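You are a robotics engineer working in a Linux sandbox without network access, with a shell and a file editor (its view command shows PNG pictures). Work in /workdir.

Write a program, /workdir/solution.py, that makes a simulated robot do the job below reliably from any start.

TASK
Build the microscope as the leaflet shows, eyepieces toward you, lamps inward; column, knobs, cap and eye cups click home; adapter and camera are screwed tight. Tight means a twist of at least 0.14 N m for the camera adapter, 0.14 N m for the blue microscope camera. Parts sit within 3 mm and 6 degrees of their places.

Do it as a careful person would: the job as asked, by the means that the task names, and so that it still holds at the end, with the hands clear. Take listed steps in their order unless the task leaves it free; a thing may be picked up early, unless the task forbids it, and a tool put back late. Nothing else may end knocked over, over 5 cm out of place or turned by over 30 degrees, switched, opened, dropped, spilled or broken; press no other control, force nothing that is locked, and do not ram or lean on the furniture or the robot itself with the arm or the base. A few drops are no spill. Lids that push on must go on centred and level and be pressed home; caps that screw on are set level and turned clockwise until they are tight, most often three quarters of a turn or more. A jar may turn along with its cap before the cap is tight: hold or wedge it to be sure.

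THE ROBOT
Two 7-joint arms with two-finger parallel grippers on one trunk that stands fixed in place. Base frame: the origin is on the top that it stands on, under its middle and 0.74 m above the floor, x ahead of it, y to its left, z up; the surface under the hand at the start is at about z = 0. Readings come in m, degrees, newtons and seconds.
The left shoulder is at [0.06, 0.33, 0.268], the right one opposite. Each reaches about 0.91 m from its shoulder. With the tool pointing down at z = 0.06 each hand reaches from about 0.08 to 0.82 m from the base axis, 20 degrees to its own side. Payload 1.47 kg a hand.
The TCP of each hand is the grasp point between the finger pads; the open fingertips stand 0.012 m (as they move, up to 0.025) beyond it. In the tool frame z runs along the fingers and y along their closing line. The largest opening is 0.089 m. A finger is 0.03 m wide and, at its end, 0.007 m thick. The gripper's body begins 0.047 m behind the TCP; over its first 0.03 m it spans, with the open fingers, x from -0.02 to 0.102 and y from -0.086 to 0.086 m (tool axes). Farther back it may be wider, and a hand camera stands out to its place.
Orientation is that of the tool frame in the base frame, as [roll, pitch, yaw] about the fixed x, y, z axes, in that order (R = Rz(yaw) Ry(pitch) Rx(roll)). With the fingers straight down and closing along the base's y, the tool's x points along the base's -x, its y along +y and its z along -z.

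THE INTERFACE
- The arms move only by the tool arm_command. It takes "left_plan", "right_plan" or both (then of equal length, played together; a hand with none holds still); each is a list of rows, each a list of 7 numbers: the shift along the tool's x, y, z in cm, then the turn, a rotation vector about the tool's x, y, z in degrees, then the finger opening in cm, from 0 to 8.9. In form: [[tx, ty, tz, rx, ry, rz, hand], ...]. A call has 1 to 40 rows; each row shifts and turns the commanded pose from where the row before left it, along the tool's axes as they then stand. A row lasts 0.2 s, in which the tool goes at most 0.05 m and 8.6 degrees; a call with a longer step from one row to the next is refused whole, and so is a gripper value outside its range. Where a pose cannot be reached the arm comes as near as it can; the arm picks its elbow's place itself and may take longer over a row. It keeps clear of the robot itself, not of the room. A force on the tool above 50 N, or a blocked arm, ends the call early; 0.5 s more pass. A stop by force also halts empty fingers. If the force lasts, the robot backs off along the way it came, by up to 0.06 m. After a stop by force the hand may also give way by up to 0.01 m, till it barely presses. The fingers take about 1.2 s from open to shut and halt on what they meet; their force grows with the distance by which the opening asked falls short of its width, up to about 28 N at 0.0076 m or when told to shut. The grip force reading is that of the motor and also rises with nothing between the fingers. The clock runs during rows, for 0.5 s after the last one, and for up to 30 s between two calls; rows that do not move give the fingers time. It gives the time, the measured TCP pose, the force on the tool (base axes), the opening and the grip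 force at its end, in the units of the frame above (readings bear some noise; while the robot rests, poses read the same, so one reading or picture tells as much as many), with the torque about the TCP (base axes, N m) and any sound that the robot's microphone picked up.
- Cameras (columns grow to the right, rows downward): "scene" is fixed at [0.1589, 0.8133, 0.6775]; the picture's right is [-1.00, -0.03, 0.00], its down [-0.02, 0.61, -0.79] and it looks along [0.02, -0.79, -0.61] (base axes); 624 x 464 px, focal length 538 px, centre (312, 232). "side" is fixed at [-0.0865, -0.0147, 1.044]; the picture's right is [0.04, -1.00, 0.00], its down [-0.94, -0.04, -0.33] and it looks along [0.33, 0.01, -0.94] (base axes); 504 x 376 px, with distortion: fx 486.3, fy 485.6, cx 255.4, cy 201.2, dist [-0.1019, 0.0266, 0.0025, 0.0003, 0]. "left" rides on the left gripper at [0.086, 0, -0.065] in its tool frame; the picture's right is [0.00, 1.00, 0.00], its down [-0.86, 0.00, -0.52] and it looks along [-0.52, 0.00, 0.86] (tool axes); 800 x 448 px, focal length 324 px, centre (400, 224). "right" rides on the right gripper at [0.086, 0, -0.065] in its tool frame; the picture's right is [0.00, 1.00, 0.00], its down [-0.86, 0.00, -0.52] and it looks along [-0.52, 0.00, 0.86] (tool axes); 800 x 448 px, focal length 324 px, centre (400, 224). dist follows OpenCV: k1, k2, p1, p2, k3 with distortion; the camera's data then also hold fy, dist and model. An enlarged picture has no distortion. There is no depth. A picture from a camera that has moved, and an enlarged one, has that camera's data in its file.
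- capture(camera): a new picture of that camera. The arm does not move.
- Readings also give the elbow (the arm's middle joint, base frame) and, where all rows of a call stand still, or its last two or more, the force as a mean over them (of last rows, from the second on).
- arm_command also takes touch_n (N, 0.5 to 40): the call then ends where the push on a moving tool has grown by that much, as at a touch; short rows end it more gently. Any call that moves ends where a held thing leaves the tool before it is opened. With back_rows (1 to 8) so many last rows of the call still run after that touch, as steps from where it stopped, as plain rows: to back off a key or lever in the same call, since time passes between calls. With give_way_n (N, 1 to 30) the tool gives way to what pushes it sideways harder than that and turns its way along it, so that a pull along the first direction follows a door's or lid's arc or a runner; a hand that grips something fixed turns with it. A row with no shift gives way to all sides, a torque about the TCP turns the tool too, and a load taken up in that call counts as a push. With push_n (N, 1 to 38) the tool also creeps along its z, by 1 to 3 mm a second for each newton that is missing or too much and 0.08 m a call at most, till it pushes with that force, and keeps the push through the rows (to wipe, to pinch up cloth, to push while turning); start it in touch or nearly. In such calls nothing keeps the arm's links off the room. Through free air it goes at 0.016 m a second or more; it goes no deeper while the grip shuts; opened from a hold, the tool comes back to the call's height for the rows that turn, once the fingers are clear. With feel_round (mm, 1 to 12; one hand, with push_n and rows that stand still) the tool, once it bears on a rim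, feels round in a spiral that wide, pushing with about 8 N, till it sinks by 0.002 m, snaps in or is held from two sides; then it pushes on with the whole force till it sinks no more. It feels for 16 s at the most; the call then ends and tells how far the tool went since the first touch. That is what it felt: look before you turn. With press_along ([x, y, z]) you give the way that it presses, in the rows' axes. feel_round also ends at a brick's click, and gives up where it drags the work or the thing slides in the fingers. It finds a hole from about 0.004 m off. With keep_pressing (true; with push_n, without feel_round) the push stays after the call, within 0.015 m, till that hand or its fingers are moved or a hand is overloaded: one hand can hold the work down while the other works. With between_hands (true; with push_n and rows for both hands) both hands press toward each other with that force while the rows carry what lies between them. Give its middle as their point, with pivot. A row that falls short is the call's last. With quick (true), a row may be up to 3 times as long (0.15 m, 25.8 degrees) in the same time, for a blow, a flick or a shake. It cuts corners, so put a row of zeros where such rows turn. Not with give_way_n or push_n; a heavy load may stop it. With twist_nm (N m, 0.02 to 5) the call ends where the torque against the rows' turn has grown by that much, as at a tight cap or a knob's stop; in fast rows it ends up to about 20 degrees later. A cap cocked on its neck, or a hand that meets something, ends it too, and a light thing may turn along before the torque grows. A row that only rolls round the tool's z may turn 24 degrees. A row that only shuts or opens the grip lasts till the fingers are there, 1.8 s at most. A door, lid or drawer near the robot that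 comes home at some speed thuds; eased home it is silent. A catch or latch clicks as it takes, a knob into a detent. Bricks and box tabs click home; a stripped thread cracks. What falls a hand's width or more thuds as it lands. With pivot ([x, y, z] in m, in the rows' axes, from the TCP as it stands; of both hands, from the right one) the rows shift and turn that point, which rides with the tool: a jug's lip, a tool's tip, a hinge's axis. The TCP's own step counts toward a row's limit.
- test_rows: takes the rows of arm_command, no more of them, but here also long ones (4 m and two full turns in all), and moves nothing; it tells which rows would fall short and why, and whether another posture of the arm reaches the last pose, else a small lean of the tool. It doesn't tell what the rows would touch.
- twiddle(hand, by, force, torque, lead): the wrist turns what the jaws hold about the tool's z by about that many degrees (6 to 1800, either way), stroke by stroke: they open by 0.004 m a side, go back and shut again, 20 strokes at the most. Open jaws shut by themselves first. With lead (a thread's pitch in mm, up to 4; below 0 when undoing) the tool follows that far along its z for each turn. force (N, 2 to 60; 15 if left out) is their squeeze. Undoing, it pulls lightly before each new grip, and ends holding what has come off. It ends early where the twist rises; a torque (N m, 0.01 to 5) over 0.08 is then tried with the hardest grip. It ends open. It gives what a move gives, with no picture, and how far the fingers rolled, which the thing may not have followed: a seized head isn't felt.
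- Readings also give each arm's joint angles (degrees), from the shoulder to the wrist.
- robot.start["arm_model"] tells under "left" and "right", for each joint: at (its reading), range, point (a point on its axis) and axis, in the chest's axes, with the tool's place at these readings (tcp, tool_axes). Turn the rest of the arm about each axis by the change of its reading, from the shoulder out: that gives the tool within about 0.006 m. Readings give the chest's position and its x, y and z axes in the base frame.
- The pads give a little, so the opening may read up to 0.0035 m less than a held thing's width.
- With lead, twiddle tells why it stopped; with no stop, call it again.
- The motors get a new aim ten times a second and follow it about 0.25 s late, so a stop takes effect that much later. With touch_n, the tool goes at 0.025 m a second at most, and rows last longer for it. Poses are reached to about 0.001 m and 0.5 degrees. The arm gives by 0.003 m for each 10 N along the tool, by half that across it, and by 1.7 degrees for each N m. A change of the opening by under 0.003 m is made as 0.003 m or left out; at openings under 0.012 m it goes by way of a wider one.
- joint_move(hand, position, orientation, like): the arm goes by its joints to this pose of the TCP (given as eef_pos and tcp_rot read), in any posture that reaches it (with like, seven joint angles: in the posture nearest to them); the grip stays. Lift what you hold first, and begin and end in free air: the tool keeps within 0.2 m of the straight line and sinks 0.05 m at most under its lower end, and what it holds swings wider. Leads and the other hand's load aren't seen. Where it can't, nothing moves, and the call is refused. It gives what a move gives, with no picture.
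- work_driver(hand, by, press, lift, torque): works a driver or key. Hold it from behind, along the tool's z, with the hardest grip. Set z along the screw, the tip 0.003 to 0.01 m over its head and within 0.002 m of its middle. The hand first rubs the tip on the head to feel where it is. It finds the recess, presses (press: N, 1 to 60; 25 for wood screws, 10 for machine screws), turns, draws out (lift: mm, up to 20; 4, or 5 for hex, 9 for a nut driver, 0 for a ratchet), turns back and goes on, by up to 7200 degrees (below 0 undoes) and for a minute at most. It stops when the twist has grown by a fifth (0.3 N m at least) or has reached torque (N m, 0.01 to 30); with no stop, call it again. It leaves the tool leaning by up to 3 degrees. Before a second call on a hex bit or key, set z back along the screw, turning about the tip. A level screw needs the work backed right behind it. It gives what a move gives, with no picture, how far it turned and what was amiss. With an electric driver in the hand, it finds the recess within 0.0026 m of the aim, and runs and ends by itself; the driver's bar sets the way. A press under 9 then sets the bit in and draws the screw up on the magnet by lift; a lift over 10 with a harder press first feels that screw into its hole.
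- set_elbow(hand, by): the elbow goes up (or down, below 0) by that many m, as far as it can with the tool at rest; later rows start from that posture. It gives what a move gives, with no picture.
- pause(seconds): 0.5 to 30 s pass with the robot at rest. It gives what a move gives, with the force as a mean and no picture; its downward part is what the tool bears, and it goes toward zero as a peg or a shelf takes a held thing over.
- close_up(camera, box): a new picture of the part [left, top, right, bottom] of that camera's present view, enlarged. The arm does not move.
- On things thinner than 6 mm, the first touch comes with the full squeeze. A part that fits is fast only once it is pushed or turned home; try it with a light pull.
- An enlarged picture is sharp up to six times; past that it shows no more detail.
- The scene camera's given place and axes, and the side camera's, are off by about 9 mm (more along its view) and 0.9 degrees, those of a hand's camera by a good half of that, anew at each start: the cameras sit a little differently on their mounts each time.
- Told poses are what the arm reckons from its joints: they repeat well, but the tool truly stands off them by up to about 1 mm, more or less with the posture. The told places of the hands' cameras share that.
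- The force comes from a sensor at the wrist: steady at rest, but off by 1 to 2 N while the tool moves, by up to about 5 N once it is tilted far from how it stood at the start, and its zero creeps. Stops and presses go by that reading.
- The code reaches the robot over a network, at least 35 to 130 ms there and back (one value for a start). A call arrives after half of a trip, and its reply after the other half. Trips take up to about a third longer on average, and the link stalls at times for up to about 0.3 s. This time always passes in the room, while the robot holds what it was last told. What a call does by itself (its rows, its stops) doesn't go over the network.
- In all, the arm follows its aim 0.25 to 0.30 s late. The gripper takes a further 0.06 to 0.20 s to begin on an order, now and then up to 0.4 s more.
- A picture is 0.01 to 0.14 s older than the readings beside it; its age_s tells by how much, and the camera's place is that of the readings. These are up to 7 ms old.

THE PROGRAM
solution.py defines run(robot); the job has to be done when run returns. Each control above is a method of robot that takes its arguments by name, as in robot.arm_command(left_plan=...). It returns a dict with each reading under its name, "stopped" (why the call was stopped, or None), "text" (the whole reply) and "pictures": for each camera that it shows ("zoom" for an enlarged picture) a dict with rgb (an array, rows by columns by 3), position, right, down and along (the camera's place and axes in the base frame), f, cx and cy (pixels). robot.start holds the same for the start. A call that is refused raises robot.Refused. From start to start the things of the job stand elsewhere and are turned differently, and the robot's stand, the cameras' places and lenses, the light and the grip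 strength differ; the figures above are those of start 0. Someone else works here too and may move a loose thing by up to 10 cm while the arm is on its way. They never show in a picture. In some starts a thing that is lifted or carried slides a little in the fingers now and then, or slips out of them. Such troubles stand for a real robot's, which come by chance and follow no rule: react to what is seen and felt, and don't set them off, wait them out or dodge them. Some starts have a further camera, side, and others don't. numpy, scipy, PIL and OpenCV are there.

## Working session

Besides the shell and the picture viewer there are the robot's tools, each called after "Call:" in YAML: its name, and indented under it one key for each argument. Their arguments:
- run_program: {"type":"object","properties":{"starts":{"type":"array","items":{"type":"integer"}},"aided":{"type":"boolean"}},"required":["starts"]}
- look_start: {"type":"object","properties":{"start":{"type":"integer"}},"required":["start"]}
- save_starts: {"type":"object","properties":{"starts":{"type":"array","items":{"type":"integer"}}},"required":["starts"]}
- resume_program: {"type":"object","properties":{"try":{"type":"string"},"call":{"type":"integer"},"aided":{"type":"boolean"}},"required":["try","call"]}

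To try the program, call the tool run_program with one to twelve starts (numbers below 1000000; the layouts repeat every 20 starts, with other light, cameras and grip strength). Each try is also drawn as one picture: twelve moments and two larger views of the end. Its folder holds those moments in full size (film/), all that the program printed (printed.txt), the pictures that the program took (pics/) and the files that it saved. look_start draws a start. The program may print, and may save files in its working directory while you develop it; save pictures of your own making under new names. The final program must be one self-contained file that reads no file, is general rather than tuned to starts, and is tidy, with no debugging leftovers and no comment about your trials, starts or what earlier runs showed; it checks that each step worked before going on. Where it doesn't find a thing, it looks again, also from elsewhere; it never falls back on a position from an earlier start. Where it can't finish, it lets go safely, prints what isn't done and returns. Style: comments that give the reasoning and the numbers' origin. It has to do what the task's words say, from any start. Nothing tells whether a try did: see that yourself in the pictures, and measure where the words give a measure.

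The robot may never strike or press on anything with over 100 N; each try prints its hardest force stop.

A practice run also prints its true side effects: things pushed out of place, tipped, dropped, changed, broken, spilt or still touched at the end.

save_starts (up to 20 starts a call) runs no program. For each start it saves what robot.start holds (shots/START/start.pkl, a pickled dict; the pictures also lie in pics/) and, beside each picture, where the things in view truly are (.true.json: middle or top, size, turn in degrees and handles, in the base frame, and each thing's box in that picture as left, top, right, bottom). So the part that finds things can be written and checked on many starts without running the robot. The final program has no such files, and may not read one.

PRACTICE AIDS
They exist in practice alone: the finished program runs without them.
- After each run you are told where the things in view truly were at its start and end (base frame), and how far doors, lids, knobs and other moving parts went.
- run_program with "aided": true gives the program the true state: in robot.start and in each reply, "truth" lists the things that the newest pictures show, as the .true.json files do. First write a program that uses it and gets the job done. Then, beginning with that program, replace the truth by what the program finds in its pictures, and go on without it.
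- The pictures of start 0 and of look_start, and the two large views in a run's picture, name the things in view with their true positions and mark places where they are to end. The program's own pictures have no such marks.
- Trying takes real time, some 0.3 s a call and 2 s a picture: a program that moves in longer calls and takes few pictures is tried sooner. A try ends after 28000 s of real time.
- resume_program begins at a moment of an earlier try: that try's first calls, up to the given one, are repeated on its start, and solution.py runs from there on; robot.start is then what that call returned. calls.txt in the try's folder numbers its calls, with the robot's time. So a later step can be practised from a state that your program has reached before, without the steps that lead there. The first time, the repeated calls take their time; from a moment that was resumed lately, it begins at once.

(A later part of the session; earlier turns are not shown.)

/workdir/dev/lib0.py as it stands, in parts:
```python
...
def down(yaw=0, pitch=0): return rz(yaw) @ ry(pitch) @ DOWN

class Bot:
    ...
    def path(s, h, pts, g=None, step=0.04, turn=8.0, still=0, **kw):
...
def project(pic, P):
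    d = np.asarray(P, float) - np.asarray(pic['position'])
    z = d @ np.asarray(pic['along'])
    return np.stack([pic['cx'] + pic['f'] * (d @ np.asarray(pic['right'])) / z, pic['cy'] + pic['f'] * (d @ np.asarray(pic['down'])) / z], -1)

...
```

View /workdir/pics/m1.png

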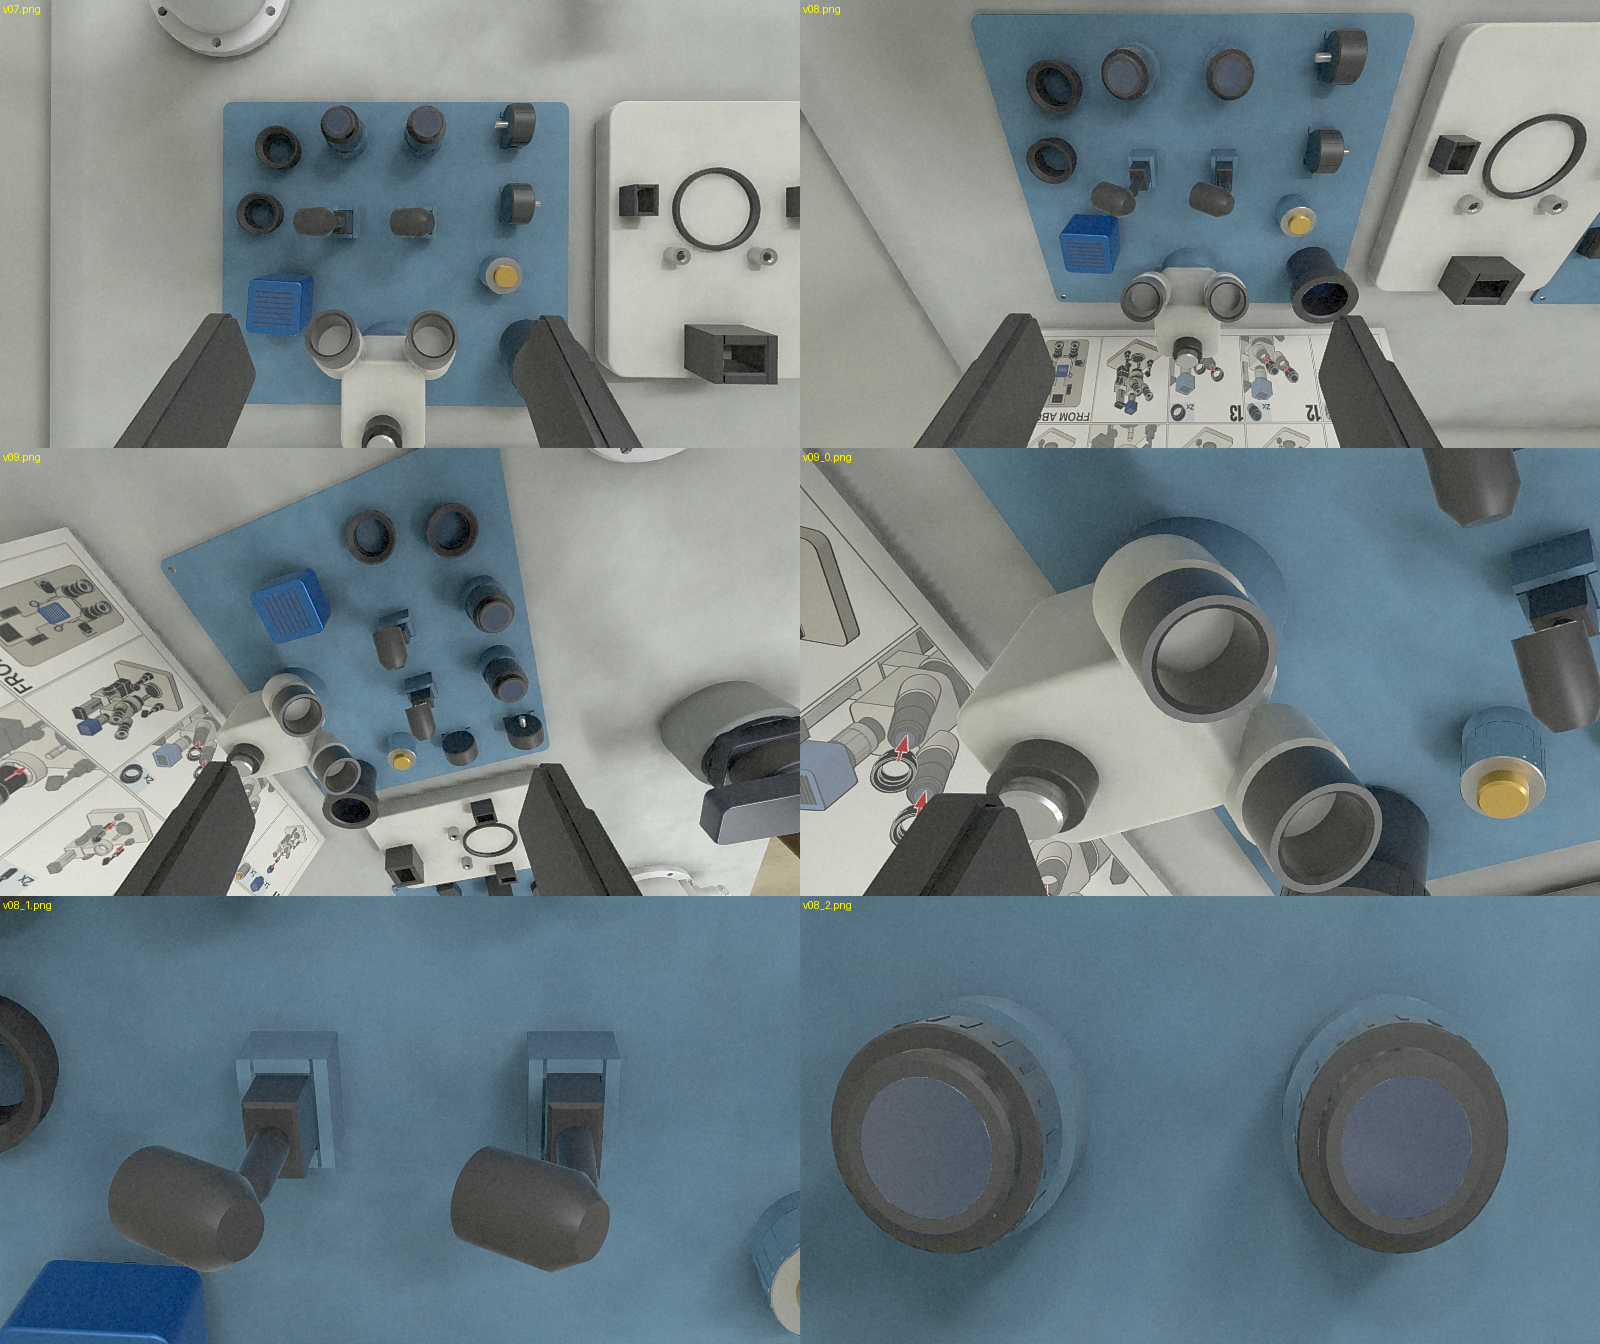

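View /workdir/pics/m2.png

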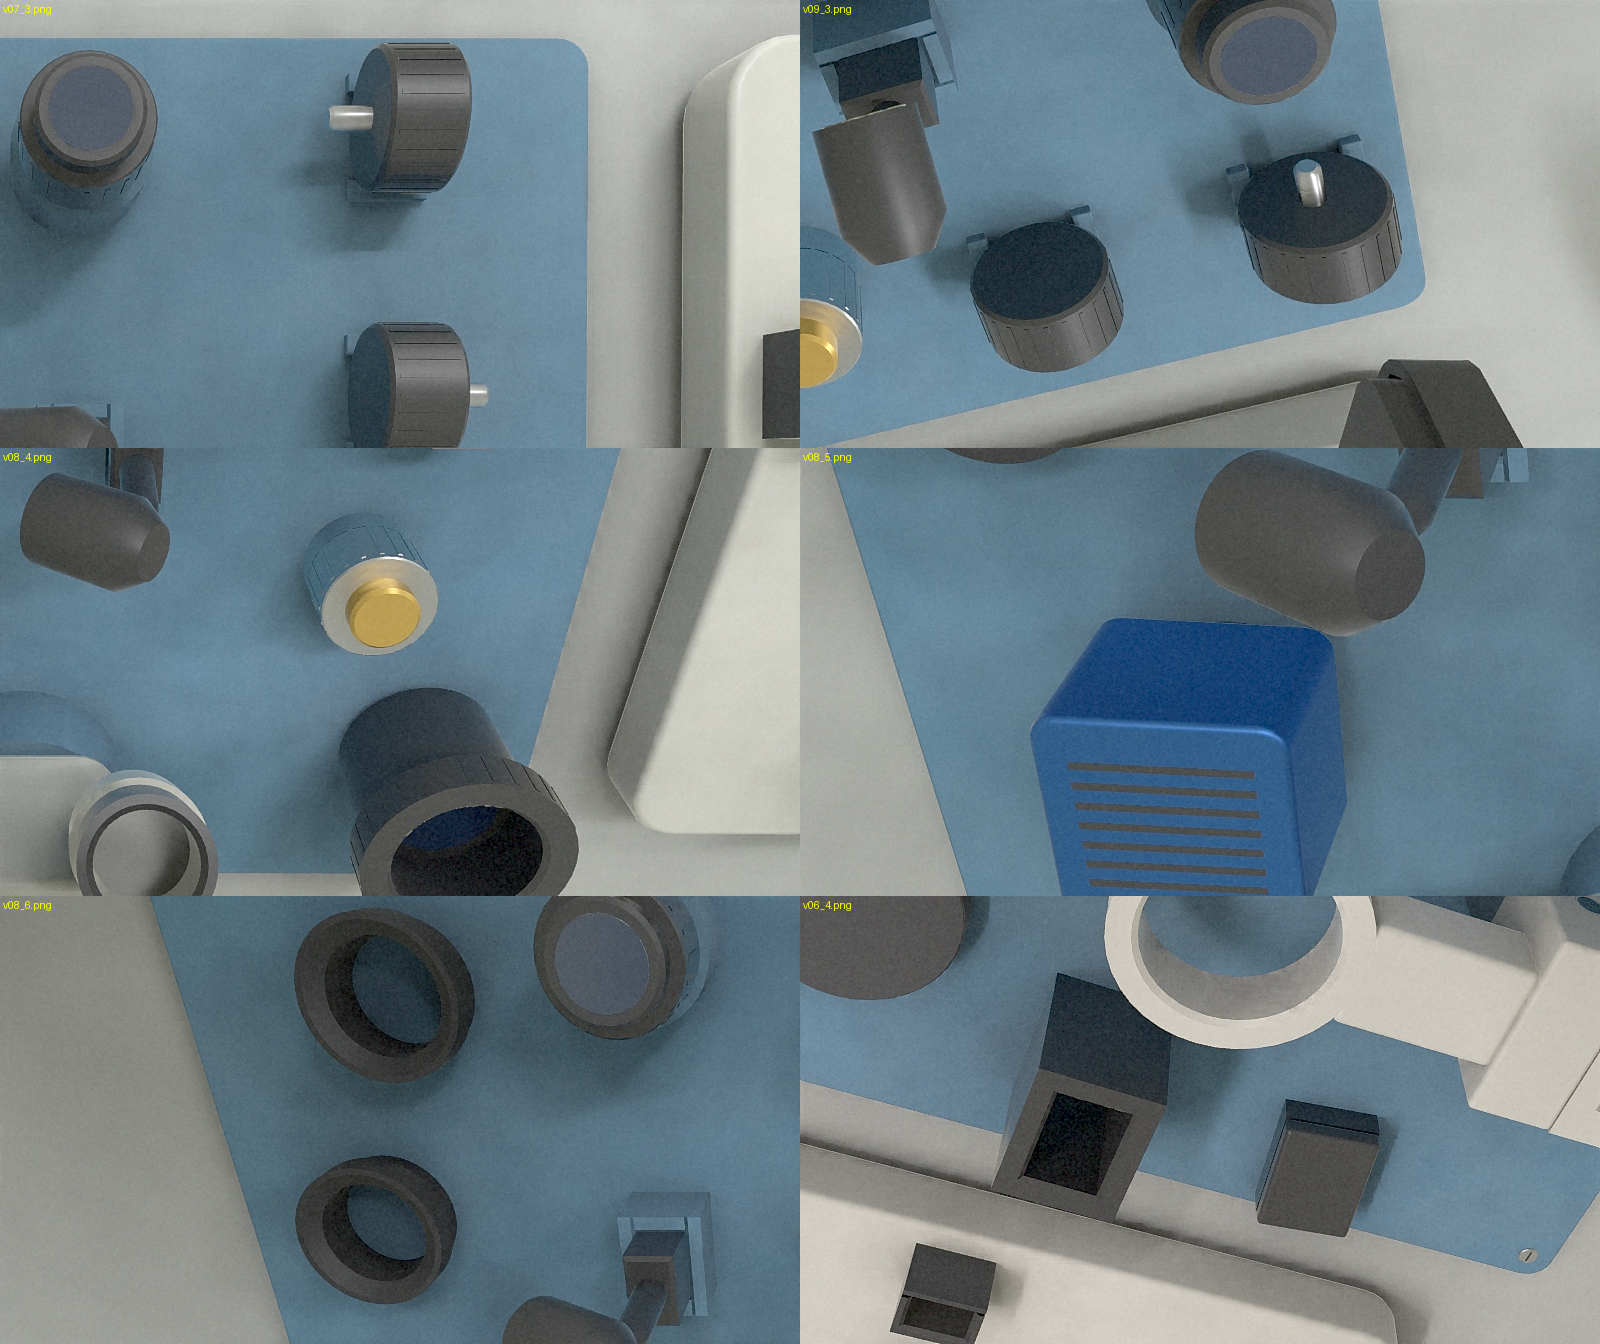

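```bash
cd /workdir; cat > dev/meas.py <<'E'
"""offline measuring tool: mm"""
import numpy as np, json, cv2, glob, os
from scipy.spatial.transform import Rotation as Rot
from scipy.optimize import least_squares
from PIL import Image
def fr(p=(0,0,0),r=(0,0,0)):
    T=np.eye(4); T[:3,:3]=Rot.from_rotvec(r,degrees=True).as_matrix(); T[:3,3]=p; return T
def ap(T,P): return np.asarray(P,float)@T[:3,:3].T+T[:3,3]
class Shot:
    def __init__(s,name,hand):
        s.name=name; s.hand=hand
        d=json.load(open(name+'.json')); s.rgb=np.array(Image.open(name+'.png').convert('RGB'))
        s.f,s.c=d['f'],np.array([d['cx'],d['cy']])
        U,_,V=np.linalg.svd(np.array([d['right'],d['down'],d['along']]).T)
        s.told=np.eye(4); s.told[:3,:3]=U@V; s.told[:3,3]=np.array(d['position'])*1000
        s.cam=s.told.copy()
        s.img=cv2.GaussianBlur(np.log(s.rgb.astype(np.float32)+20),(0,0),0.8)
    def proj(s,P,cam=None,fs=1):
        cam=s.cam if cam is None else cam
        q=(np.asarray(P,float)-cam[:3,3])@cam[:3,:3]
        return q[...,:2]/q[...,2:]*s.f*fs+s.c-0.5
    def ray(s,u):
        return s.cam[:3,:3]@np.r_[(np.array(u)+0.5-s.c)/s.f,1]
    def onz(s,u,z):
        d=s.ray(u); return s.cam[:3,3]+d*(z-s.cam[2,3])/d[2]
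def box(x,y,z,T=None,edges=True): return ('box',np.eye(4) if T is None else T,np.array([x,y,z],float),edges)
def cyl(r,z,T=None,r1=None,edges=True): return ('cyl',np.eye(4) if T is None else T,np.array([r,r if r1 is None else r1,*z],float),edges)
def circ(r,z,T=None): return ('circ',np.eye(4) if T is None else T,np.array([r,z],float),True)
def rect(x,y,z,T=None,inset=0): return ('rect',np.eye(4) if T is None else T,np.array([*x,*y,z,inset],float),True)
def line(a,b,T=None): return ('line',np.eye(4) if T is None else T,np.array([a,b],float),True)
def put(T,S): return [(k,T@F,d,e) for k,F,d,e in S]
FR=(np.arange(12)+.5)/12; FR=.06+.88*FR; AN=np.arange(48)*np.pi/24
def seg(a,b):
    a,b=np.array(a,float),np.array(b,float); return a+FR[:,None]*(b-a),np.tile((b-a)/np.linalg.norm(b-a),(len(FR),1))
def ring(r,z): return np.c_[r*np.cos(AN),r*np.sin(AN),np.full(48,z)],np.c_[-np.sin(AN),np.cos(AN),0*AN]
def edges(S,eye):
    PP,TT=[],[]
    for k,F,d,e in S:
        if not e: continue
        E=[]
        if k=='box':
            for a in range(3):
                for i in (0,1):
                    for j in (0,1):
                        p=np.zeros(3);q=np.zeros(3);b,c=(a+1)%3,(a+2)%3
                        p[b]=q[b]=d[b,i];p[c]=q[c]=d[c,j];p[a],q[a]=d[a]; E.append(seg(p,q))
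        elif k=='cyl':
            E+=[ring(d[0],d[2]),ring(d[1],d[3])]
            o=(eye-F[:3,3])@F[:3,:3]; re=d[0]+(d[1]-d[0])*(o[2]-d[2])/(d[3]-d[2])
            da=np.arccos(np.clip(re/np.hypot(*o[:2]),-1,1))
            for sg in (1,-1):
                a=np.arctan2(o[1],o[0])+sg*da; u=np.array([np.cos(a),np.sin(a)]); E.append(seg([*(u*d[0]),d[2]],[*(u*d[1]),d[3]]))
        elif k=='circ': E.append(ring(*d))
        elif k=='line': E.append(seg(*d))
        elif k=='rect':
            x0,x1,y0,y1,z,i=d
            E+=[seg([x0+i,y,z],[x1-i,y,z]) for y in (y0,y1)]+[seg([x,y0+i,z],[x,y1-i,z]) for x in (x0,x1)]
        PP.append(ap(F,np.vstack([x[0] for x in E])));TT.append(np.vstack([x[1] for x in E])@F[:3,:3].T)
    return np.vstack(PP),np.vstack(TT)
def hidden(S,eye,P,m=0.25):
    h=np.zeros(len(P),bool)
    for k,F,d,e in S:
        if k not in('box','cyl'): continue
        o=(eye-F[:3,3])@F[:3,:3]; v=(P-eye)@F[:3,:3]; v=np.where(np.abs(v)<1e-9,1e-9,v)
        if k=='box':
            a=(d[:,0]+m-o)/v;b=(d[:,1]-m-o)/v; lo=np.minimum(a,b).max(1);hi=np.maximum(a,b).min(1)
            h|=(lo<hi)&(lo<1)&(hi>0)
        else:
            a=(d[2]+m-o[2])/v[:,2];b=(d[3]-m-o[2])/v[:,2]; lo=np.clip(np.minimum(a,b),0,1);hi=np.clip(np.maximum(a,b),0,1)
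            t=np.clip(-(v[:,:2]@o[:2])/(v[:,:2]**2).sum(1),lo,hi)
            for tt in (t,lo,hi):
                q=o+tt[:,None]*v; r=d[0]+(d[1]-d[0])*(q[:,2]-d[2])/(d[3]-d[2])
                h|=(hi>lo)&(np.hypot(q[:,0],q[:,1])<r-m)
    return h
def match(sh,P,T,rng_mm,fs=1):
    u=sh.proj(P,fs=fs); t=sh.proj(P+T*.1,fs=fs)-u; t/=np.linalg.norm(t,axis=1,keepdims=True)+1e-12; n=np.c_[-t[:,1],t[:,0]]
    sc=sh.f/np.median(np.linalg.norm(P-sh.cam[:3,3],axis=1)); R=max(2,int(rng_mm*sc)); o=np.arange(-R-2,R+3)
    pr=0
    for a in (-3,-1.5,0,1.5,3):
        q=(u+a*t)[:,None]+o[None,:,None]*n[:,None]
        pr=pr+cv2.remap(sh.img,q[...,0].astype('f4'),q[...,1].astype('f4'),cv2.INTER_LINEAR,borderMode=cv2.BORDER_REPLICATE)/5
    g=np.linalg.norm(pr[:,2:]-pr[:,:-2],axis=2); oo=o[2:-2]
    c=g[:,1:-1]; pk=(c>=g[:,2:])&(c>=g[:,:-2])
    s=np.where(pk,np.minimum(c,.5)*np.exp(-(oo/R)**2),0); i=s.argmax(1); k=np.arange(len(P))
    a,b,cc=g[k,i],g[k,i+1],g[k,i+2]; off=oo[i]+np.clip(.5*(a-cc)/np.minimum(a-2*b+cc,-1e-6),-.5,.5)
    ok=(s[k,i]>0)&(b>0.07)&(u[:,0]>4)&(u[:,0]<sh.img.shape[1]-4)&(u[:,1]>4)&(u[:,1]<sh.img.shape[0]-4)
    return u+off[:,None]*n,n,ok,np.minimum(b,.4)/.4,sc
def fit(model,par,free,shots,cal,freecal=(),rngs=(4,2,1,.6,.4),show=True):
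    keys=list(free); hands=list(freecal)
    def unpack(x):
        p=dict(par); p.update(zip(keys,x)); c=dict(cal)
        for i,h in enumerate(hands): c[h]=x[len(keys)+6*i:len(keys)+6*i+6]
        return p,c
    x=np.array([par[k] for k in keys]+[v for h in hands for v in cal[h]],float); x0=x.copy()
    for rg in rngs:
        p,c=unpack(x); S=model(p); M=[]
        for sh in shots:
            sh.cam=sh.told@fr(c[sh.hand][:3],c[sh.hand][3:]); eye=sh.cam[:3,3]
            P,T=edges(S,eye); m,n,ok,w,sc=match(sh,P,T,rg,p.get('fs',1)); ok&=~hidden(S,eye,P); M.append((ok,m[ok],n[ok],w[ok]**.5,sc))
        def res(x,split=False):
            p,c=unpack(x); S=model(p); r=[]
            for sh,(ok,m,n,w,sc) in zip(shots,M):
                cam=sh.told@fr(c[sh.hand][:3],c[sh.hand][3:]); P,_=edges(S,cam[:3,3])
                r.append(((sh.proj(P[ok],cam,p.get('fs',1))-m)*n).sum(1)*w/sc)
            return r if split else np.concatenate(r+[(x-x0)*0.01])
        o=least_squares(res,x,loss='cauchy',f_scale=rg/4,max_nfev=12,diff_step=None,x_scale='jac'); x=o.x
    p,c=unpack(x)
    for sh in shots: sh.cam=sh.told@fr(c[sh.hand][:3],c[sh.hand][3:])
    if show:
        sd=np.sqrt(np.diag(np.linalg.pinv(o.jac.T@o.jac)))*0.15
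        print(' '.join(f'{k}={p[k]:.2f}({sd[i]:.2f})' for i,k in enumerate(keys)))
        for h in hands: print(h,np.round(c[h],3).tolist())
        print('med',[(len(r),round(float(np.median(np.abs(r))),2)) if len(r) else None for r in res(x,True)])
    return p,c
def draw(shots,S,out,cols=2,g=.6,sc=1):
    ims=[]
    for sh in shots:
        im=(255*(sh.rgb/255.)**g).astype('u1').copy(); P,T=edges(S,sh.cam[:3,3]); v=~hidden(S,sh.cam[:3,3],P)
        for u in sh.proj(P[v]):
            if np.abs(u).max()<5000: cv2.circle(im,tuple(np.round(u*16).astype(int)),18,(255,40,0),-1,cv2.LINE_AA,4)
        cv2.putText(im,os.path.basename(sh.name),(4,14),0,.5,(255,255,0)); ims.append(cv2.resize(im,(int(800*sc),int(800*sc*im.shape[0]/im.shape[1])),interpolation=cv2.INTER_AREA))
    H=max(i.shape[0] for i in ims); ims=[np.pad(i,((0,H-i.shape[0]),(0,0),(0,0))) for i in ims]
    while len(ims)%cols: ims.append(ims[0]*0)
    Image.fromarray(np.vstack([np.hstack(ims[i:i+cols]) for i in range(0,len(ims),cols)])).save(out)
def tri(*obs):
    A=np.zeros((3,3));b=np.zeros(3)
    for sh,u in obs:
        d=sh.ray(u);d/=np.linalg.norm(d);M=np.eye(3)-np.outer(d,d);A+=M;b+=M@sh.cam[:3,3]
    P=np.linalg.solve(A,b); return P.round(1),[round(float(np.linalg.norm(sh.proj(P)-u)),1) for sh,u in obs]
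E
cat > dev/m1.py <<'E'
from meas import *
d='../runs/005_start0/'
S={n:Shot(d+n,'left') for n in 'v00 v01 v02 v03 v00_0 v00_1 v01_0 v01_1 v02_0 v02_1 v03_0 v03_1'.split()}
a,b=S['v00_0'],S['v01_0']
for u,v in (((304,143),(301,127)),((556,144),(563,127)),((292,188),(292,227)),((575,189),(579,228)),((292,410),(300,384)),((575,411),(566,385))): print(tri((a,u),(b,v)))
a,b=S['v00_1'],S['v01_1']
for u,v in (((426,227),(426,227)),((260,409),(271,414)),((592,409),(577,414)),((37,125),(15,171)),((133,125),(114,171)),((133,249),(131,295)),((151,138),(136,149))): print(tri((a,u),(b,v)))
E
cd dev; python3 m1.py
```

```text
(array([360.1,  66.8,  24.8]), [0.1, 0.1])
(array([360.1, 115.1,  24.5]), [0.7, 0.7])
(array([360. ,  66.9,  51.4]), [0.6, 0.6])
(array([359.9, 115.1,  51.5]), [1.4, 1.4])
(array([397.5,  67. ,  52.2]), [0.3, 0.3])
(array([397.3, 115.2,  52.3]), [1.2, 1.2])
(array([261. ,  91.1,  18.5]), [0.4, 0.4])
(array([301.5,  55.3,  32.3]), [0.5, 0.4])
(array([301.2, 126.5,  32.5]), [1.5, 1.3])
(array([242.7,  10. ,  40.4]), [1.3, 1.3])
(array([242.7,  29.7,  40.6]), [2.0, 2.1])
(array([268.2,  29.8,  41.3]), [2.8, 2.8])
(array([242.3,  30.1,  24.7]), [0.8, 0.8])
```

```bash
cd /workdir/dev; cat > m1.py <<'E'
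from meas import *
d='../runs/005_start0/'
S={n:Shot(d+n,'left') for n in 'v00 v01 v02 v03 v00_0 v00_1 v01_0 v01_1 v02_0 v02_1 v03_0 v03_1'.split()}
def base(p):
    z=p['z']; B=[box((p['x0'],p['x1']),(-p['w'],p['w']),(-z,0),edges=False),rect((p['x0'],p['x1']),(-p['w'],p['w']),0,inset=14),
      box((p['sx']-p['sa'],p['sx']+p['sa']),(-p['sb'],p['sb']),(0,p['sh'])),
      circ(p['ro'],p['rh']),circ(p['ri'],p['rz'])]
    for s in(1,-1):
        B+=[box((p['lx']-p['la'],p['lx']+p['la']),(s*p['ly']-p['lb'],s*p['ly']+p['lb']),(0,p['lh'])),cyl(p['br'],(0,p['bh']),fr((p['bx'],s*p['by'],0)))]
    return put(fr((p['X'],p['Y'],z),(0,0,p['yaw'])),B)
par=dict(X=261,Y=91,z=24,yaw=0,x0=-90,x1=145,w=87,sx=118,sa=19,sb=24,sh=27,ro=35,rh=3,ri=30,rz=1,lx=-6,la=13,ly=71,lb=10,lh=17,bx=40,by=35.6,br=7,bh=8,fs=1)
if __name__=='__main__':
    cal={'left':np.zeros(6)}
    free=[k for k in par if k!='fs']
    sh=list(S.values())
    par,cal=fit(base,par,['X','Y','z','yaw'],sh,cal,['left'],rngs=(10,8,6,4))
    par,cal=fit(base,par,free,sh,cal,['left'],rngs=(5,3,2,1,.6,.5))
    par,cal=fit(base,par,free+['fs'],sh,cal,['left'],rngs=(.6,.5)); print(par['fs'])
    draw([S[k] for k in('v00','v03','v02_0','v02_1')],base(par),'../pics/m1.png')
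E
time python3 m1.py
```

```text
X=258.49(0.01) Y=89.44(0.01) z=24.90(0.02) yaw=0.40(0.02)
left [-1.16, -2.892, -1.082, -0.017, 0.019, -0.283]
med [(632, 0.38), (622, 0.52), (654, 0.51), (647, 0.54), (92, 0.25), (484, 0.4), (92, 0.38), (477, 0.62), (150, 0.21), (330, 0.44), (110, 0.14), (274, 0.53)]
X=260.04(0.02) Y=89.33(0.02) z=24.23(0.04) yaw=0.30(0.02) x0=-89.42(0.06) x1=139.05(0.09) w=84.21(0.05) sx=113.25(0.06) sa=18.29(0.02) sb=23.31(0.02) sh=26.09(0.04) ro=34.02(0.02) rh=4.01(0.05) ri=29.34(0.03) rz=0.26(0.07) lx=-6.02(0.02) la=12.27(0.01) ly=68.13(0.04) lb=9.25(0.01) lh=18.14(0.05) bx=36.69(0.03) by=34.23(0.03) br=5.58(0.02) bh=14.42(0.07)
left [-1.184, -1.497, 7.592, 0.324, 0.04, -0.197]
med [(605, 0.1), (621, 0.09), (626, 0.15), (625, 0.14), (90, 0.09), (418, 0.05), (89, 0.05), (359, 0.06), (119, 0.04), (225, 0.09), (109, 0.03), (195, 0.11)]
X=260.03(0.02) Y=89.33(0.02) z=24.28(0.04) yaw=0.30(0.02) x0=-89.43(0.06) x1=139.12(0.09) w=84.24(0.06) sx=113.30(0.07) sa=18.29(0.02) sb=23.33(0.02) sh=26.09(0.04) ro=34.02(0.02) rh=4.01(0.05) ri=29.36(0.02) rz=0.23(0.06) lx=-6.02(0.02) la=12.27(0.01) ly=68.13(0.04) lb=9.25(0.01) lh=18.15(0.06) bx=36.75(0.03) by=34.29(0.03) br=5.62(0.01) bh=14.25(0.06) fs=1.00(0.00)
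left [-1.171, -1.448, 8.33, 0.334, 0.037, -0.199]
med [(607, 0.09), (620, 0.09), (625, 0.15), (625, 0.14), (90, 0.08), (415, 0.05), (89, 0.05), (362, 0.05), (119, 0.04), (227, 0.09), (110, 0.03), (194, 0.09)]
0.9962317389039688
real	0m46.745s
user	0m54.803s
sys	0m0.163s
```

View /workdir/pics/m1.png

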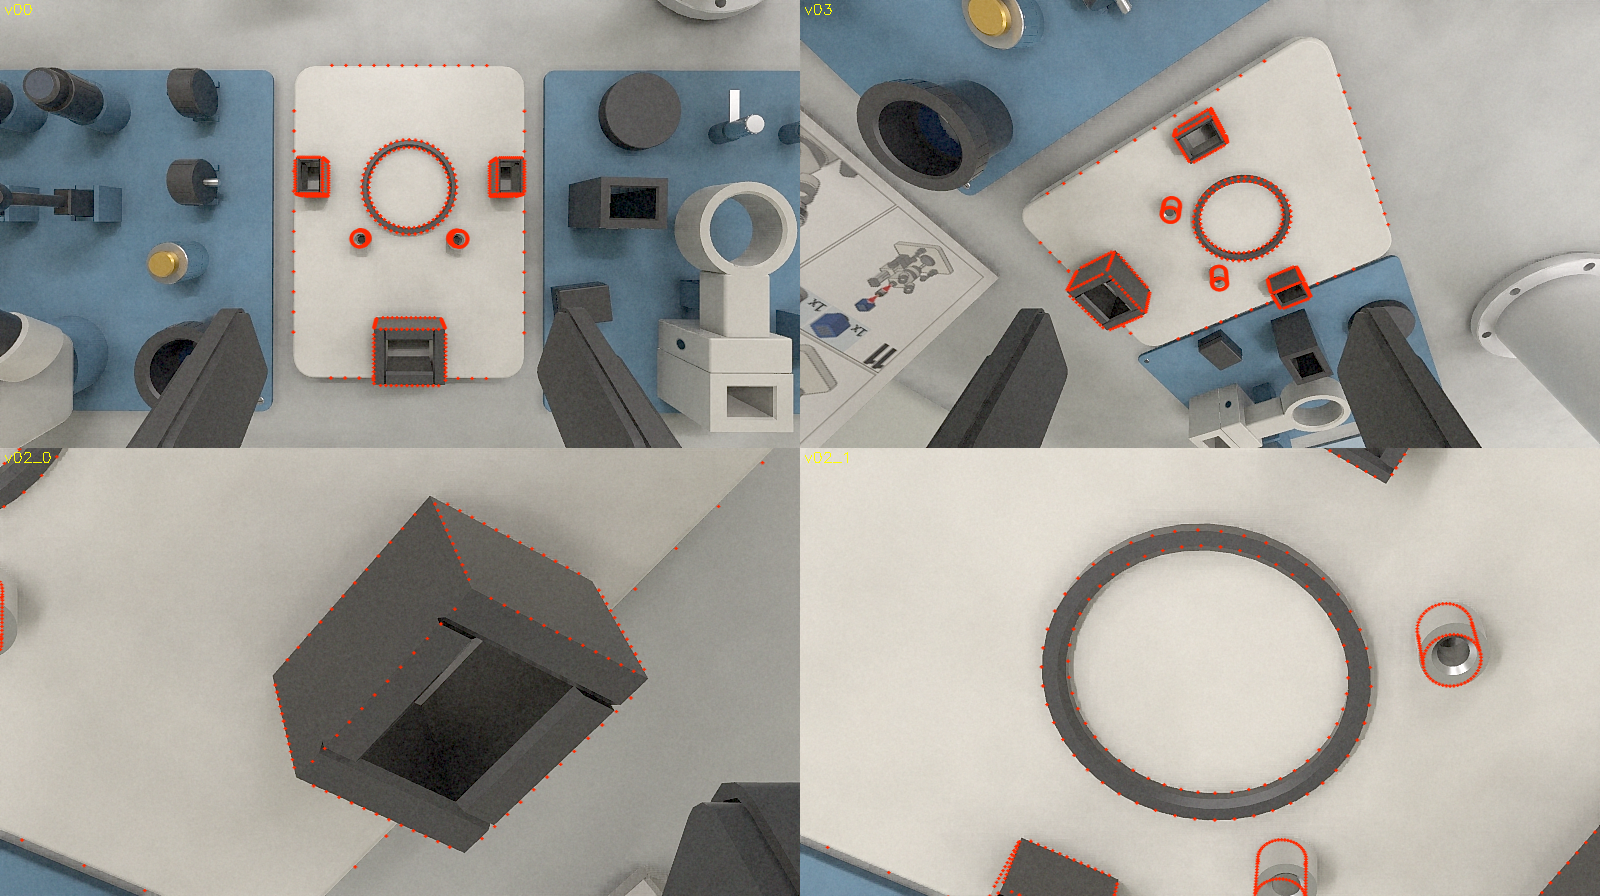

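```bash
cd /workdir/dev; cat > m2.py <<'E'
from meas import *
from m1 import base,S as SB
d='../runs/005_start0/'
cal={'left':np.array([-1.184, -1.497, 7.592, 0.324, 0.04, -0.197]),'right':np.zeros(6)}
B=fr((260.04,89.33,24.2),(0,0,.3))
def boss(p):
    o=[]
    for s in (1,-1):
        F=fr((p['bx'],s*p['by'],0)); o+=[cyl(p['br'],(0,p['bh']),F),circ(p['c'],p['bh'],F),circ(p['i'],p['iz'],F)]
    return put(B,o)
par=dict(bx=38,by=34,br=7,bh=10,c=4.6,i=3.2,iz=8.5)
sh=[SB[k] for k in('v00_1','v01_1','v02_1','v03_1')]
par,_=fit(boss,par,list(par),sh,cal,rngs=(1.5,1.5,1,.6,.4))
draw(sh[:2],boss(par),'../pics/m1.png')
# left tray
L={n:Shot(d+n,'left') for n in [os.path.basename(f)[:-4] for f in glob.glob(d+'v0[456]*.png')]}
def left(p):
    o=[rect((p['tx0'],p['tx1']),(p['ty0'],p['ty1']),p['tz'],inset=10)]
    A=fr((p['ax'],p['ay'],p['tz']))
    o+=put(A,[box((-p['a0'],p['a1']),(-p['aw'],p['aw']),(0,p['ah'])),rect((-p['hx'],p['hx']),(-p['hy'],p['hy']),p['ah']),
        box((-p['rx']+30,-p['a0']),(-p['nw'],p['nw']),(p['nz0'],p['nz1'])),cyl(p['rr'],(p['rz0'],p['rz1']),fr((-p['rx'],0,0))),circ(p['rc'],p['rz1'],fr((-p['rx'],0,0)))])
    for y in (p['c1'],p['c2']):
        C=fr((p['cx'],y,p['tz'])); o+=put(C,[cyl(p['cr'],(p['cz0'],p['cz1'])),box((-p['cl'],-6),(-p['cw'],p['cw']),(p['ct']-.8,p['ct']))])
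    return o
par=dict(tx0=170,tx1=430,ty0=195,ty1=425,tz=4,ax=403,ay=314,a0=42,a1=19,aw=26,ah=44,hx=11.5,hy=16.5,rx=113,nw=15,nz0=18,nz1=40,rr=32,rz0=18,rz1=40,rc=26,cx=215,c1=335,c2=390,cr=6,cz0=13,cz1=27,cl=30,cw=3,ct=12)
sh=[L[k] for k in sorted(L)]
par,_=fit(left,par,list(par),sh,cal,rngs=(5,4,3,2,1,.6))
draw([L[k] for k in('v04','v06','v06_0','v06_2','v05_1','v06_3')],left(par),'../pics/m2.png')
E
time python3 m2.py
```

```text
bx=38.07(0.01) by=34.07(0.01) br=7.01(0.01) bh=10.18(0.03) c=4.45(0.01) i=3.20(15.00) iz=8.50(15.00)
med [(272, 0.02), (220, 0.04), (216, 0.03), (143, 0.05)]
tx0=171.75(0.12) tx1=435.83(0.09) ty0=197.84(0.07) ty1=425.77(0.15) tz=4.58(0.09) ax=403.69(0.04) ay=313.72(0.01) a0=41.87(0.04) a1=19.79(0.07) aw=27.01(0.02) ah=42.50(0.09) hx=10.18(0.03) hy=15.00(0.05) rx=113.30(0.04) nw=14.92(0.02) nz0=22.81(0.11) nz1=40.48(0.09) rr=32.09(0.01) rz0=22.22(0.13) rz1=40.73(0.09) rc=24.20(0.01) cx=214.86(0.01) c1=334.11(0.01) c2=389.26(0.01) cr=6.46(0.01) cz0=25.79(0.10) cz1=25.79(0.10) cl=29.97(0.02) cw=3.47(0.01) ct=12.31(0.09)
med [(742, 0.25), (106, 0.11), (117, 0.04), (441, 0.21), (21, 0.03), (193, 0.07), (852, 0.28), (163, 0.13), (145, 0.27), (524, 0.12), (57, 0.08), (207, 0.17), (849, 0.19), (268, 0.1), (320, 0.1), (416, 0.15), (1, 0.19), (153, 0.08)]
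real	0m50.401s
user	0m54.353s
sys	0m0.325s
```

View /workdir/pics/m2.png

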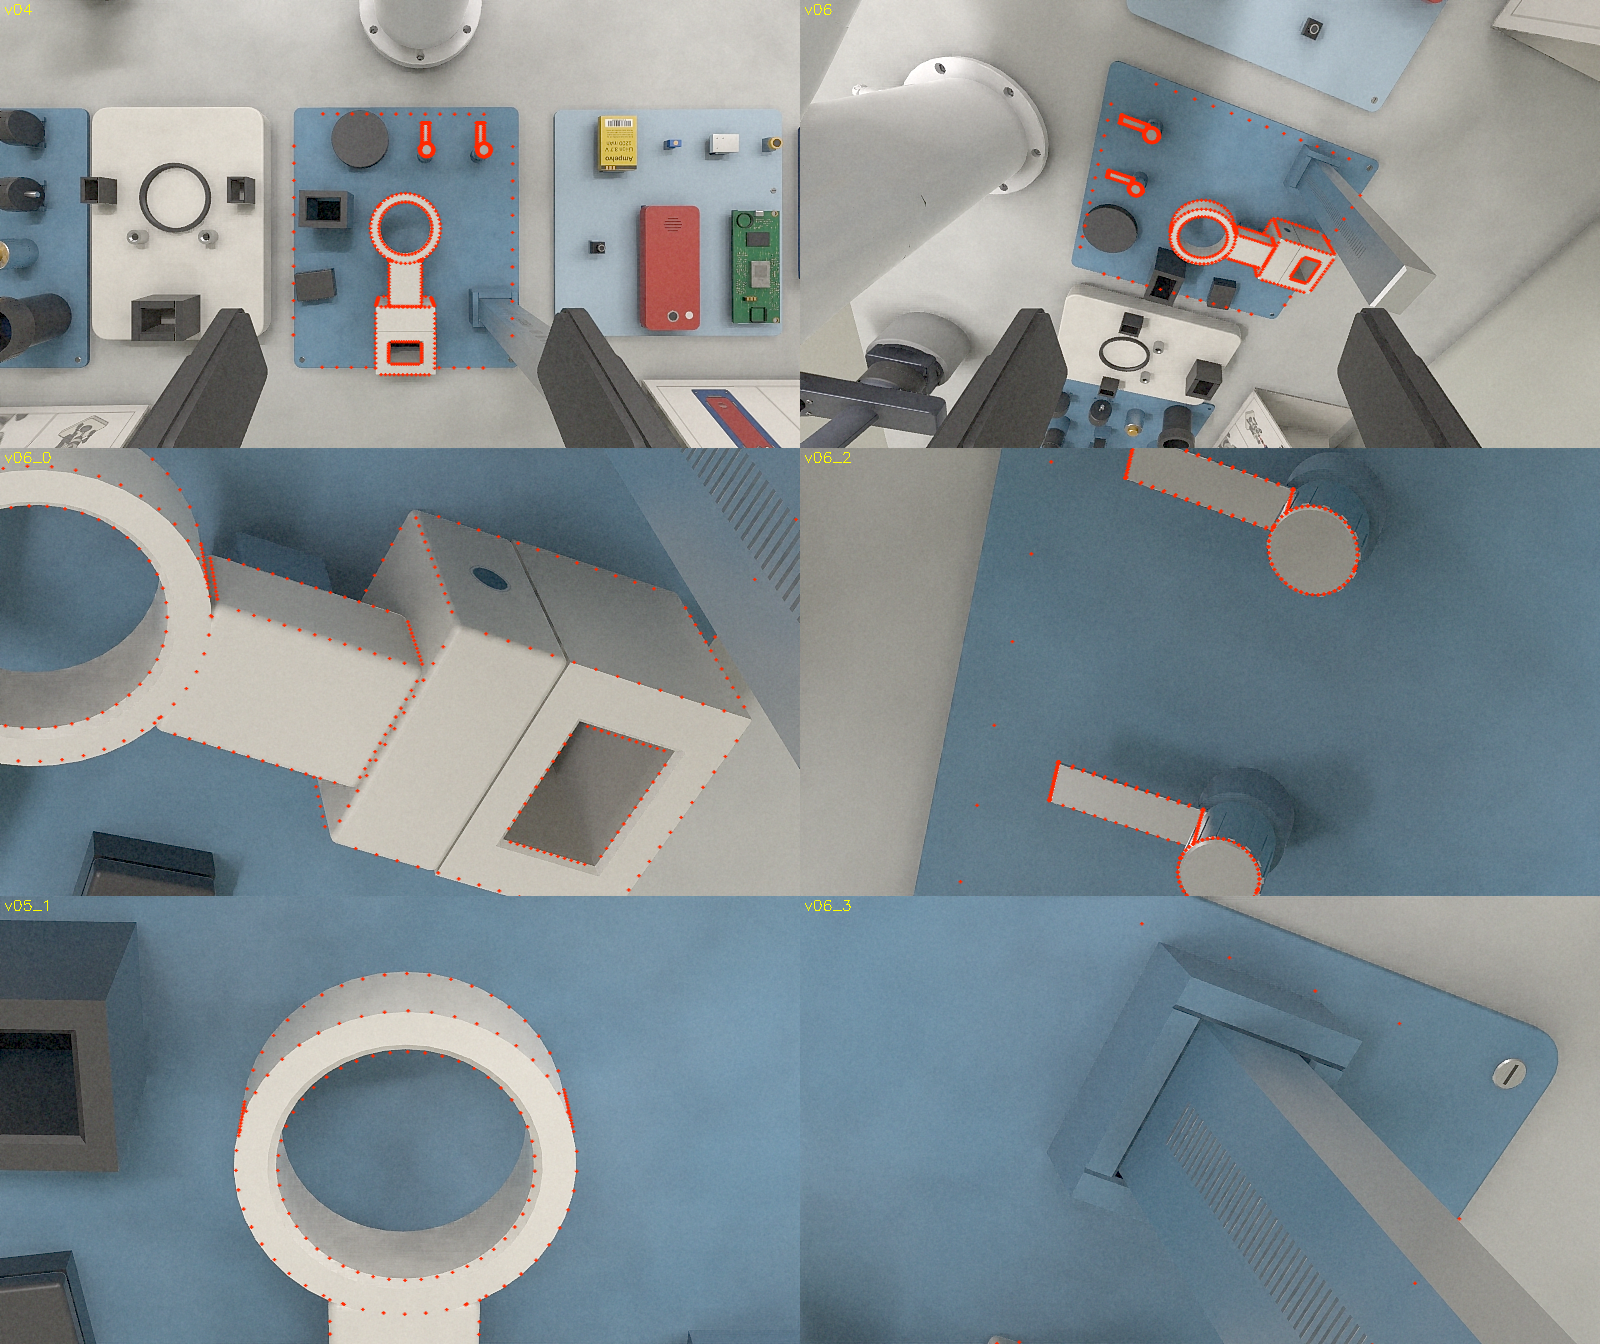

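View /workdir/runs/005_start0/film.png

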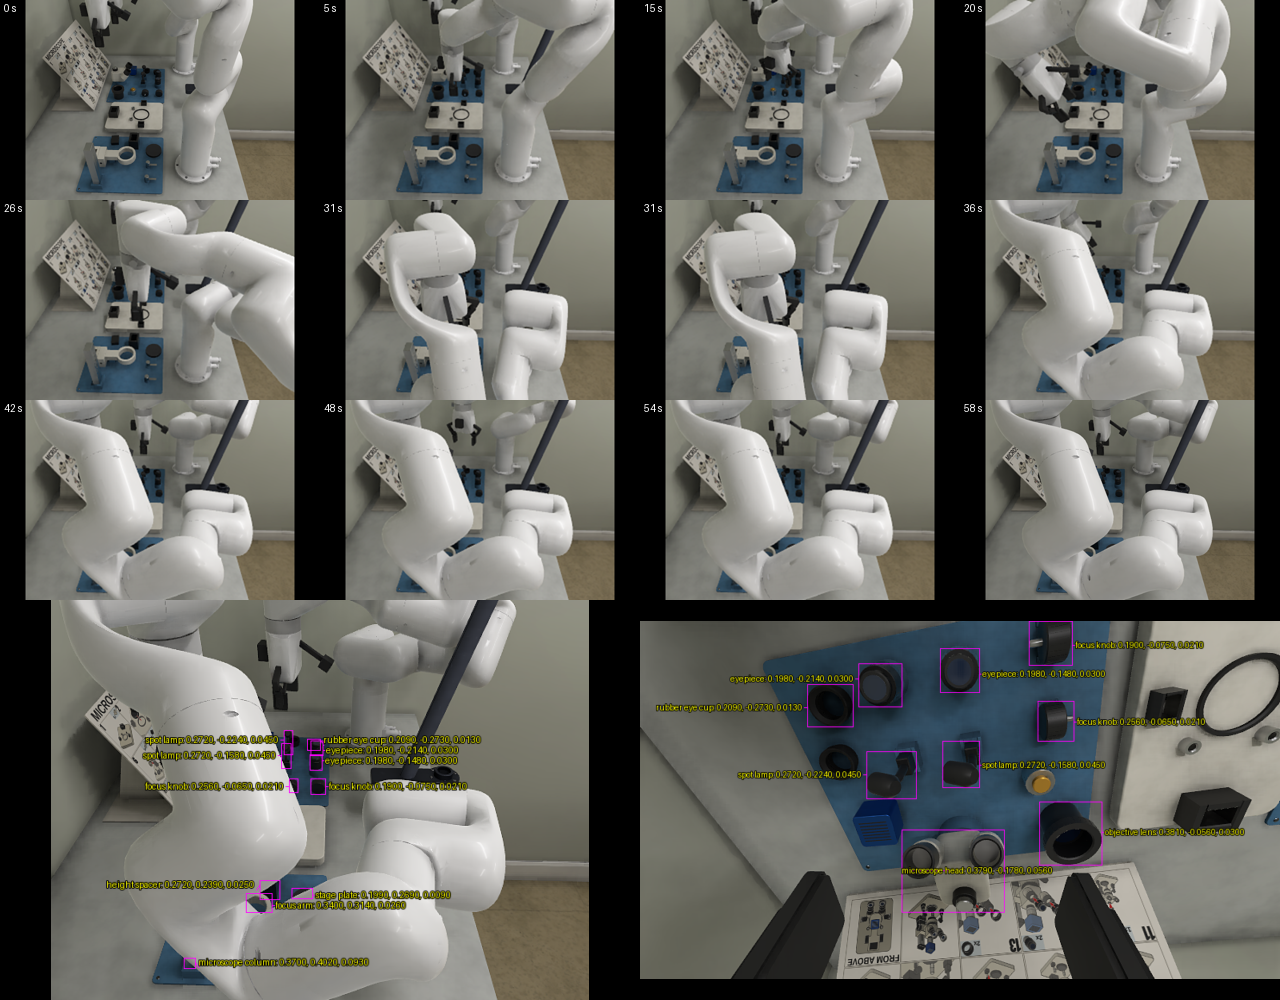

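```bash
cd /workdir/dev; cat > kin.py <<'E'
import numpy as np, pickle
from scipy.spatial.transform import Rotation as Rot
from lib0 import down
st=pickle.load(open('/workdir/shots/0/start.pkl','rb')); AM=st['arm_model']; CH=np.array([0,0,268.])
def rotm(a,t):
    K=np.array([[0,-a[2],a[1]],[a[2],0,-a[0]],[-a[1],a[0],0]]); return np.eye(3)+np.sin(t)*K+(1-np.cos(t))*K@K
def fk(h,q):
    m=AM[h]; R=np.eye(3); t=np.zeros(3); P=[];A=[]
    for i in range(7):
        p=np.array(m['point'][i])*1000+CH; a=np.array(m['axis'][i]); a=a/np.linalg.norm(a)
        P.append(R@p+t);A.append(R@a)
        Q=rotm(a,np.radians(q[i]-m['at'][i])); t=t+R@(p-Q@p); R=R@Q
    return R@(np.array(m['tcp'])*1000+CH)+t,R@np.array(m['tool_axes']).T,np.array(P),np.array(A)
def ik(h,p,R,q0,pull=0.1,it=150):
    q=np.array(q0,float); lim=np.array(AM[h]['range'])
    for i in range(it):
        t,Q,P,A=fk(h,q); e=np.r_[p-t,200*Rot.from_matrix(R@Q.T).as_rotvec()]
        J=np.vstack([np.cross(A,t-P).T,200*A.T]); Ji=J.T@np.linalg.inv(J@J.T+25*np.eye(6))
        d=np.degrees(Ji@e)+(pull if i<it-30 else 0)*(np.eye(7)-Ji@J)@(np.array(q0)-q)
        q=np.clip(q+d*min(1,15/np.abs(d).max()),lim[:,0],lim[:,1])
    return q,np.linalg.norm(e)
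if __name__=='__main__':
    np.set_printoptions(suppress=True,linewidth=200)
    print(fk('left',[0,0,0,180,0,0,0])[2].round(0)); 
    for h,n,p in [('left','clip1',(215,335,35)),('left','clip2',(215,390,35)),('left','plate',(198,280,27)),('left','platehi',(198,280,100)),('left','spacer',(270,240,55)),('left','col',(370,402,190)),('left','colhi',(370,402,280)),('left','ring',(260,90,50)),
       ('right','cup',(198,-294,30)),('right','cuphi',(198,-294,120)),('right','eye',(198,-214,60)),('right','lamp',(272,-224,90)),('right','clip2',(215,390,35)),('left','cup',(198,-294,30))]:
        s=1 if h=='left' else -1; az=np.degrees(np.arctan2(p[1]-330*s,p[0]-60))
        for pitch in (0,20):
            q,e=ik(h,np.array(p),down(180,-pitch),[-az*s,-10,0,130,0,50,0])
            print(h,n,pitch,q.round(0),round(e,1),fk(h,q)[2][3].round(0),fk(h,q)[2][5].round(0))
E
python3 kin.py
```

```text
[[ 60. 330. 268.]
 [ 60. 330. 268.]
 [ 60. 330. 561.]
 [113. 330. 561.]
 [190. 330. 219.]
 [190. 330. 219.]
 [266. 330. 122.]]
left clip1 0 [ -2. -77.  -1. 181.  -1.  62.  -1.] 144.2 [-214.  322.  385.] [137. 335. 377.]
left clip1 20 [ -1. -22.   0. 174.  -1.  48.  -1.] 0.0 [ -0. 328. 559.] [228. 334. 293.]
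left clip2 0 [-19. -55.  -9. 181. -10.  45. -17.] 103.5 [-142.  269.  478.] [160. 384. 340.]
left clip2 20 [-17. -20.   2. 173.  -6.  47. -10.] 0.0 [ 12. 313. 561.] [229. 376. 292.]
left plate 0 [  22. -116.    4.  181.    4.   98.   20.] 172.2 [-207.  434.  187.] [ 48. 324. 401.]
left plate 20 [ 16. -22.  -2. 176.   6.  45.   9.] 0.0 [  0. 349. 559.] [212. 293. 285.]
left platehi 0 [ 17. -82.   5. 181.   5.  75.  16.] 54.0 [-212.  408.  362.] [122. 299. 383.]
left platehi 20 [ 14. -41.  -1. 172.   4.  69.  11.] 0.0 [-88. 369. 523.] [212. 295. 357.]
left spacer 0 [ 19. -29.   5. 177.   5.  32.  20.] 0.0 [-33. 358. 549.] [199. 266. 302.]
left spacer 20 [ 20. -11.  -2. 160.   7.  50.  13.] 0.0 [ 54. 334. 566.] [285. 257. 312.]
left col 0 [-11. -28.  -2. 150.  -1.  58. -12.] 0.0 [-28. 315. 552.] [296. 386. 437.]
left col 20 [-12. -10.   1. 133.  -4.  77.  -9.] 0.0 [ 59. 329. 566.] [384. 390. 448.]
left colhi 0 [-11. -32.  -2. 137.  -1.  74. -12.] 0.0 [-47. 312. 545.] [296. 386. 527.]
left colhi 20 [-11. -14.   1. 121.  -3.  92. -10.] 0.0 [ 40. 325. 565.] [384. 389. 537.]
left ring 0 [ 45.  -8.   6. 161.   2.  27.  49.] 0.0 [ 63. 319. 565.] [210. 147. 297.]
left ring 20 [ 47.   1.  -4. 148.  19.  47.  28.] 0.0 [103. 289. 560.] [281. 126. 305.]
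right cup 0 [  16. -116.    2.  181.    2.   99.   15.] 165.2 [-216. -406.  187.] [  50. -328.  402.]
right cup 20 [ 11. -24.  -1. 177.   4.  47.   7.] 0.0 [ -10. -345.  557.] [ 212. -303.  288.]
right cuphi 0 [ 12. -83.   3. 181.   3.  79.  12.] 26.9 [-219. -388.  354.] [ 122. -309.  385.]
right cuphi 20 [ 10. -45.  -1. 170.   3.  74.   9.] 0.0 [-108. -361.  512.] [ 212. -305.  378.]
right eye 0 [ 35. -52.  11. 181.  12.  46.  33.] 47.4 [-108. -434.  490.] [ 141. -245.  332.]
right eye 20 [ 32. -25.  -3. 171.  11.  52.  22.] 0.0 [  -5. -374.  555.] [ 216. -242.  316.]
right lamp 0 [ 22. -36.   6. 173.   5.  43.  23.] 0.0 [ -61. -373.  537.] [ 202. -254.  337.]
right lamp 20 [ 23. -17.  -2. 157.   8.  58.  16.] 0.0 [  30. -344.  564.] [ 288. -245.  347.]
right clip2 0 [78. 78. -0. 24.  0. 77. 78.] 12.4 [123. -39. 278.] [197. 304. 281.]
right clip2 20 [70. 83. 16. 16.  2. 86. 72.] 32.6 [150. -47. 251.] [267. 284. 273.]
left cup 0 [ 86.  47. -12.  83.  11.  52.  71.] 0.0 [ 87.  82. 430.] [ 174. -222.  277.]
left cup 20 [72. 52. -2. 73. 23. 64. 60.] 0.0 [141.  79. 407.] [ 247. -228.  275.]
```

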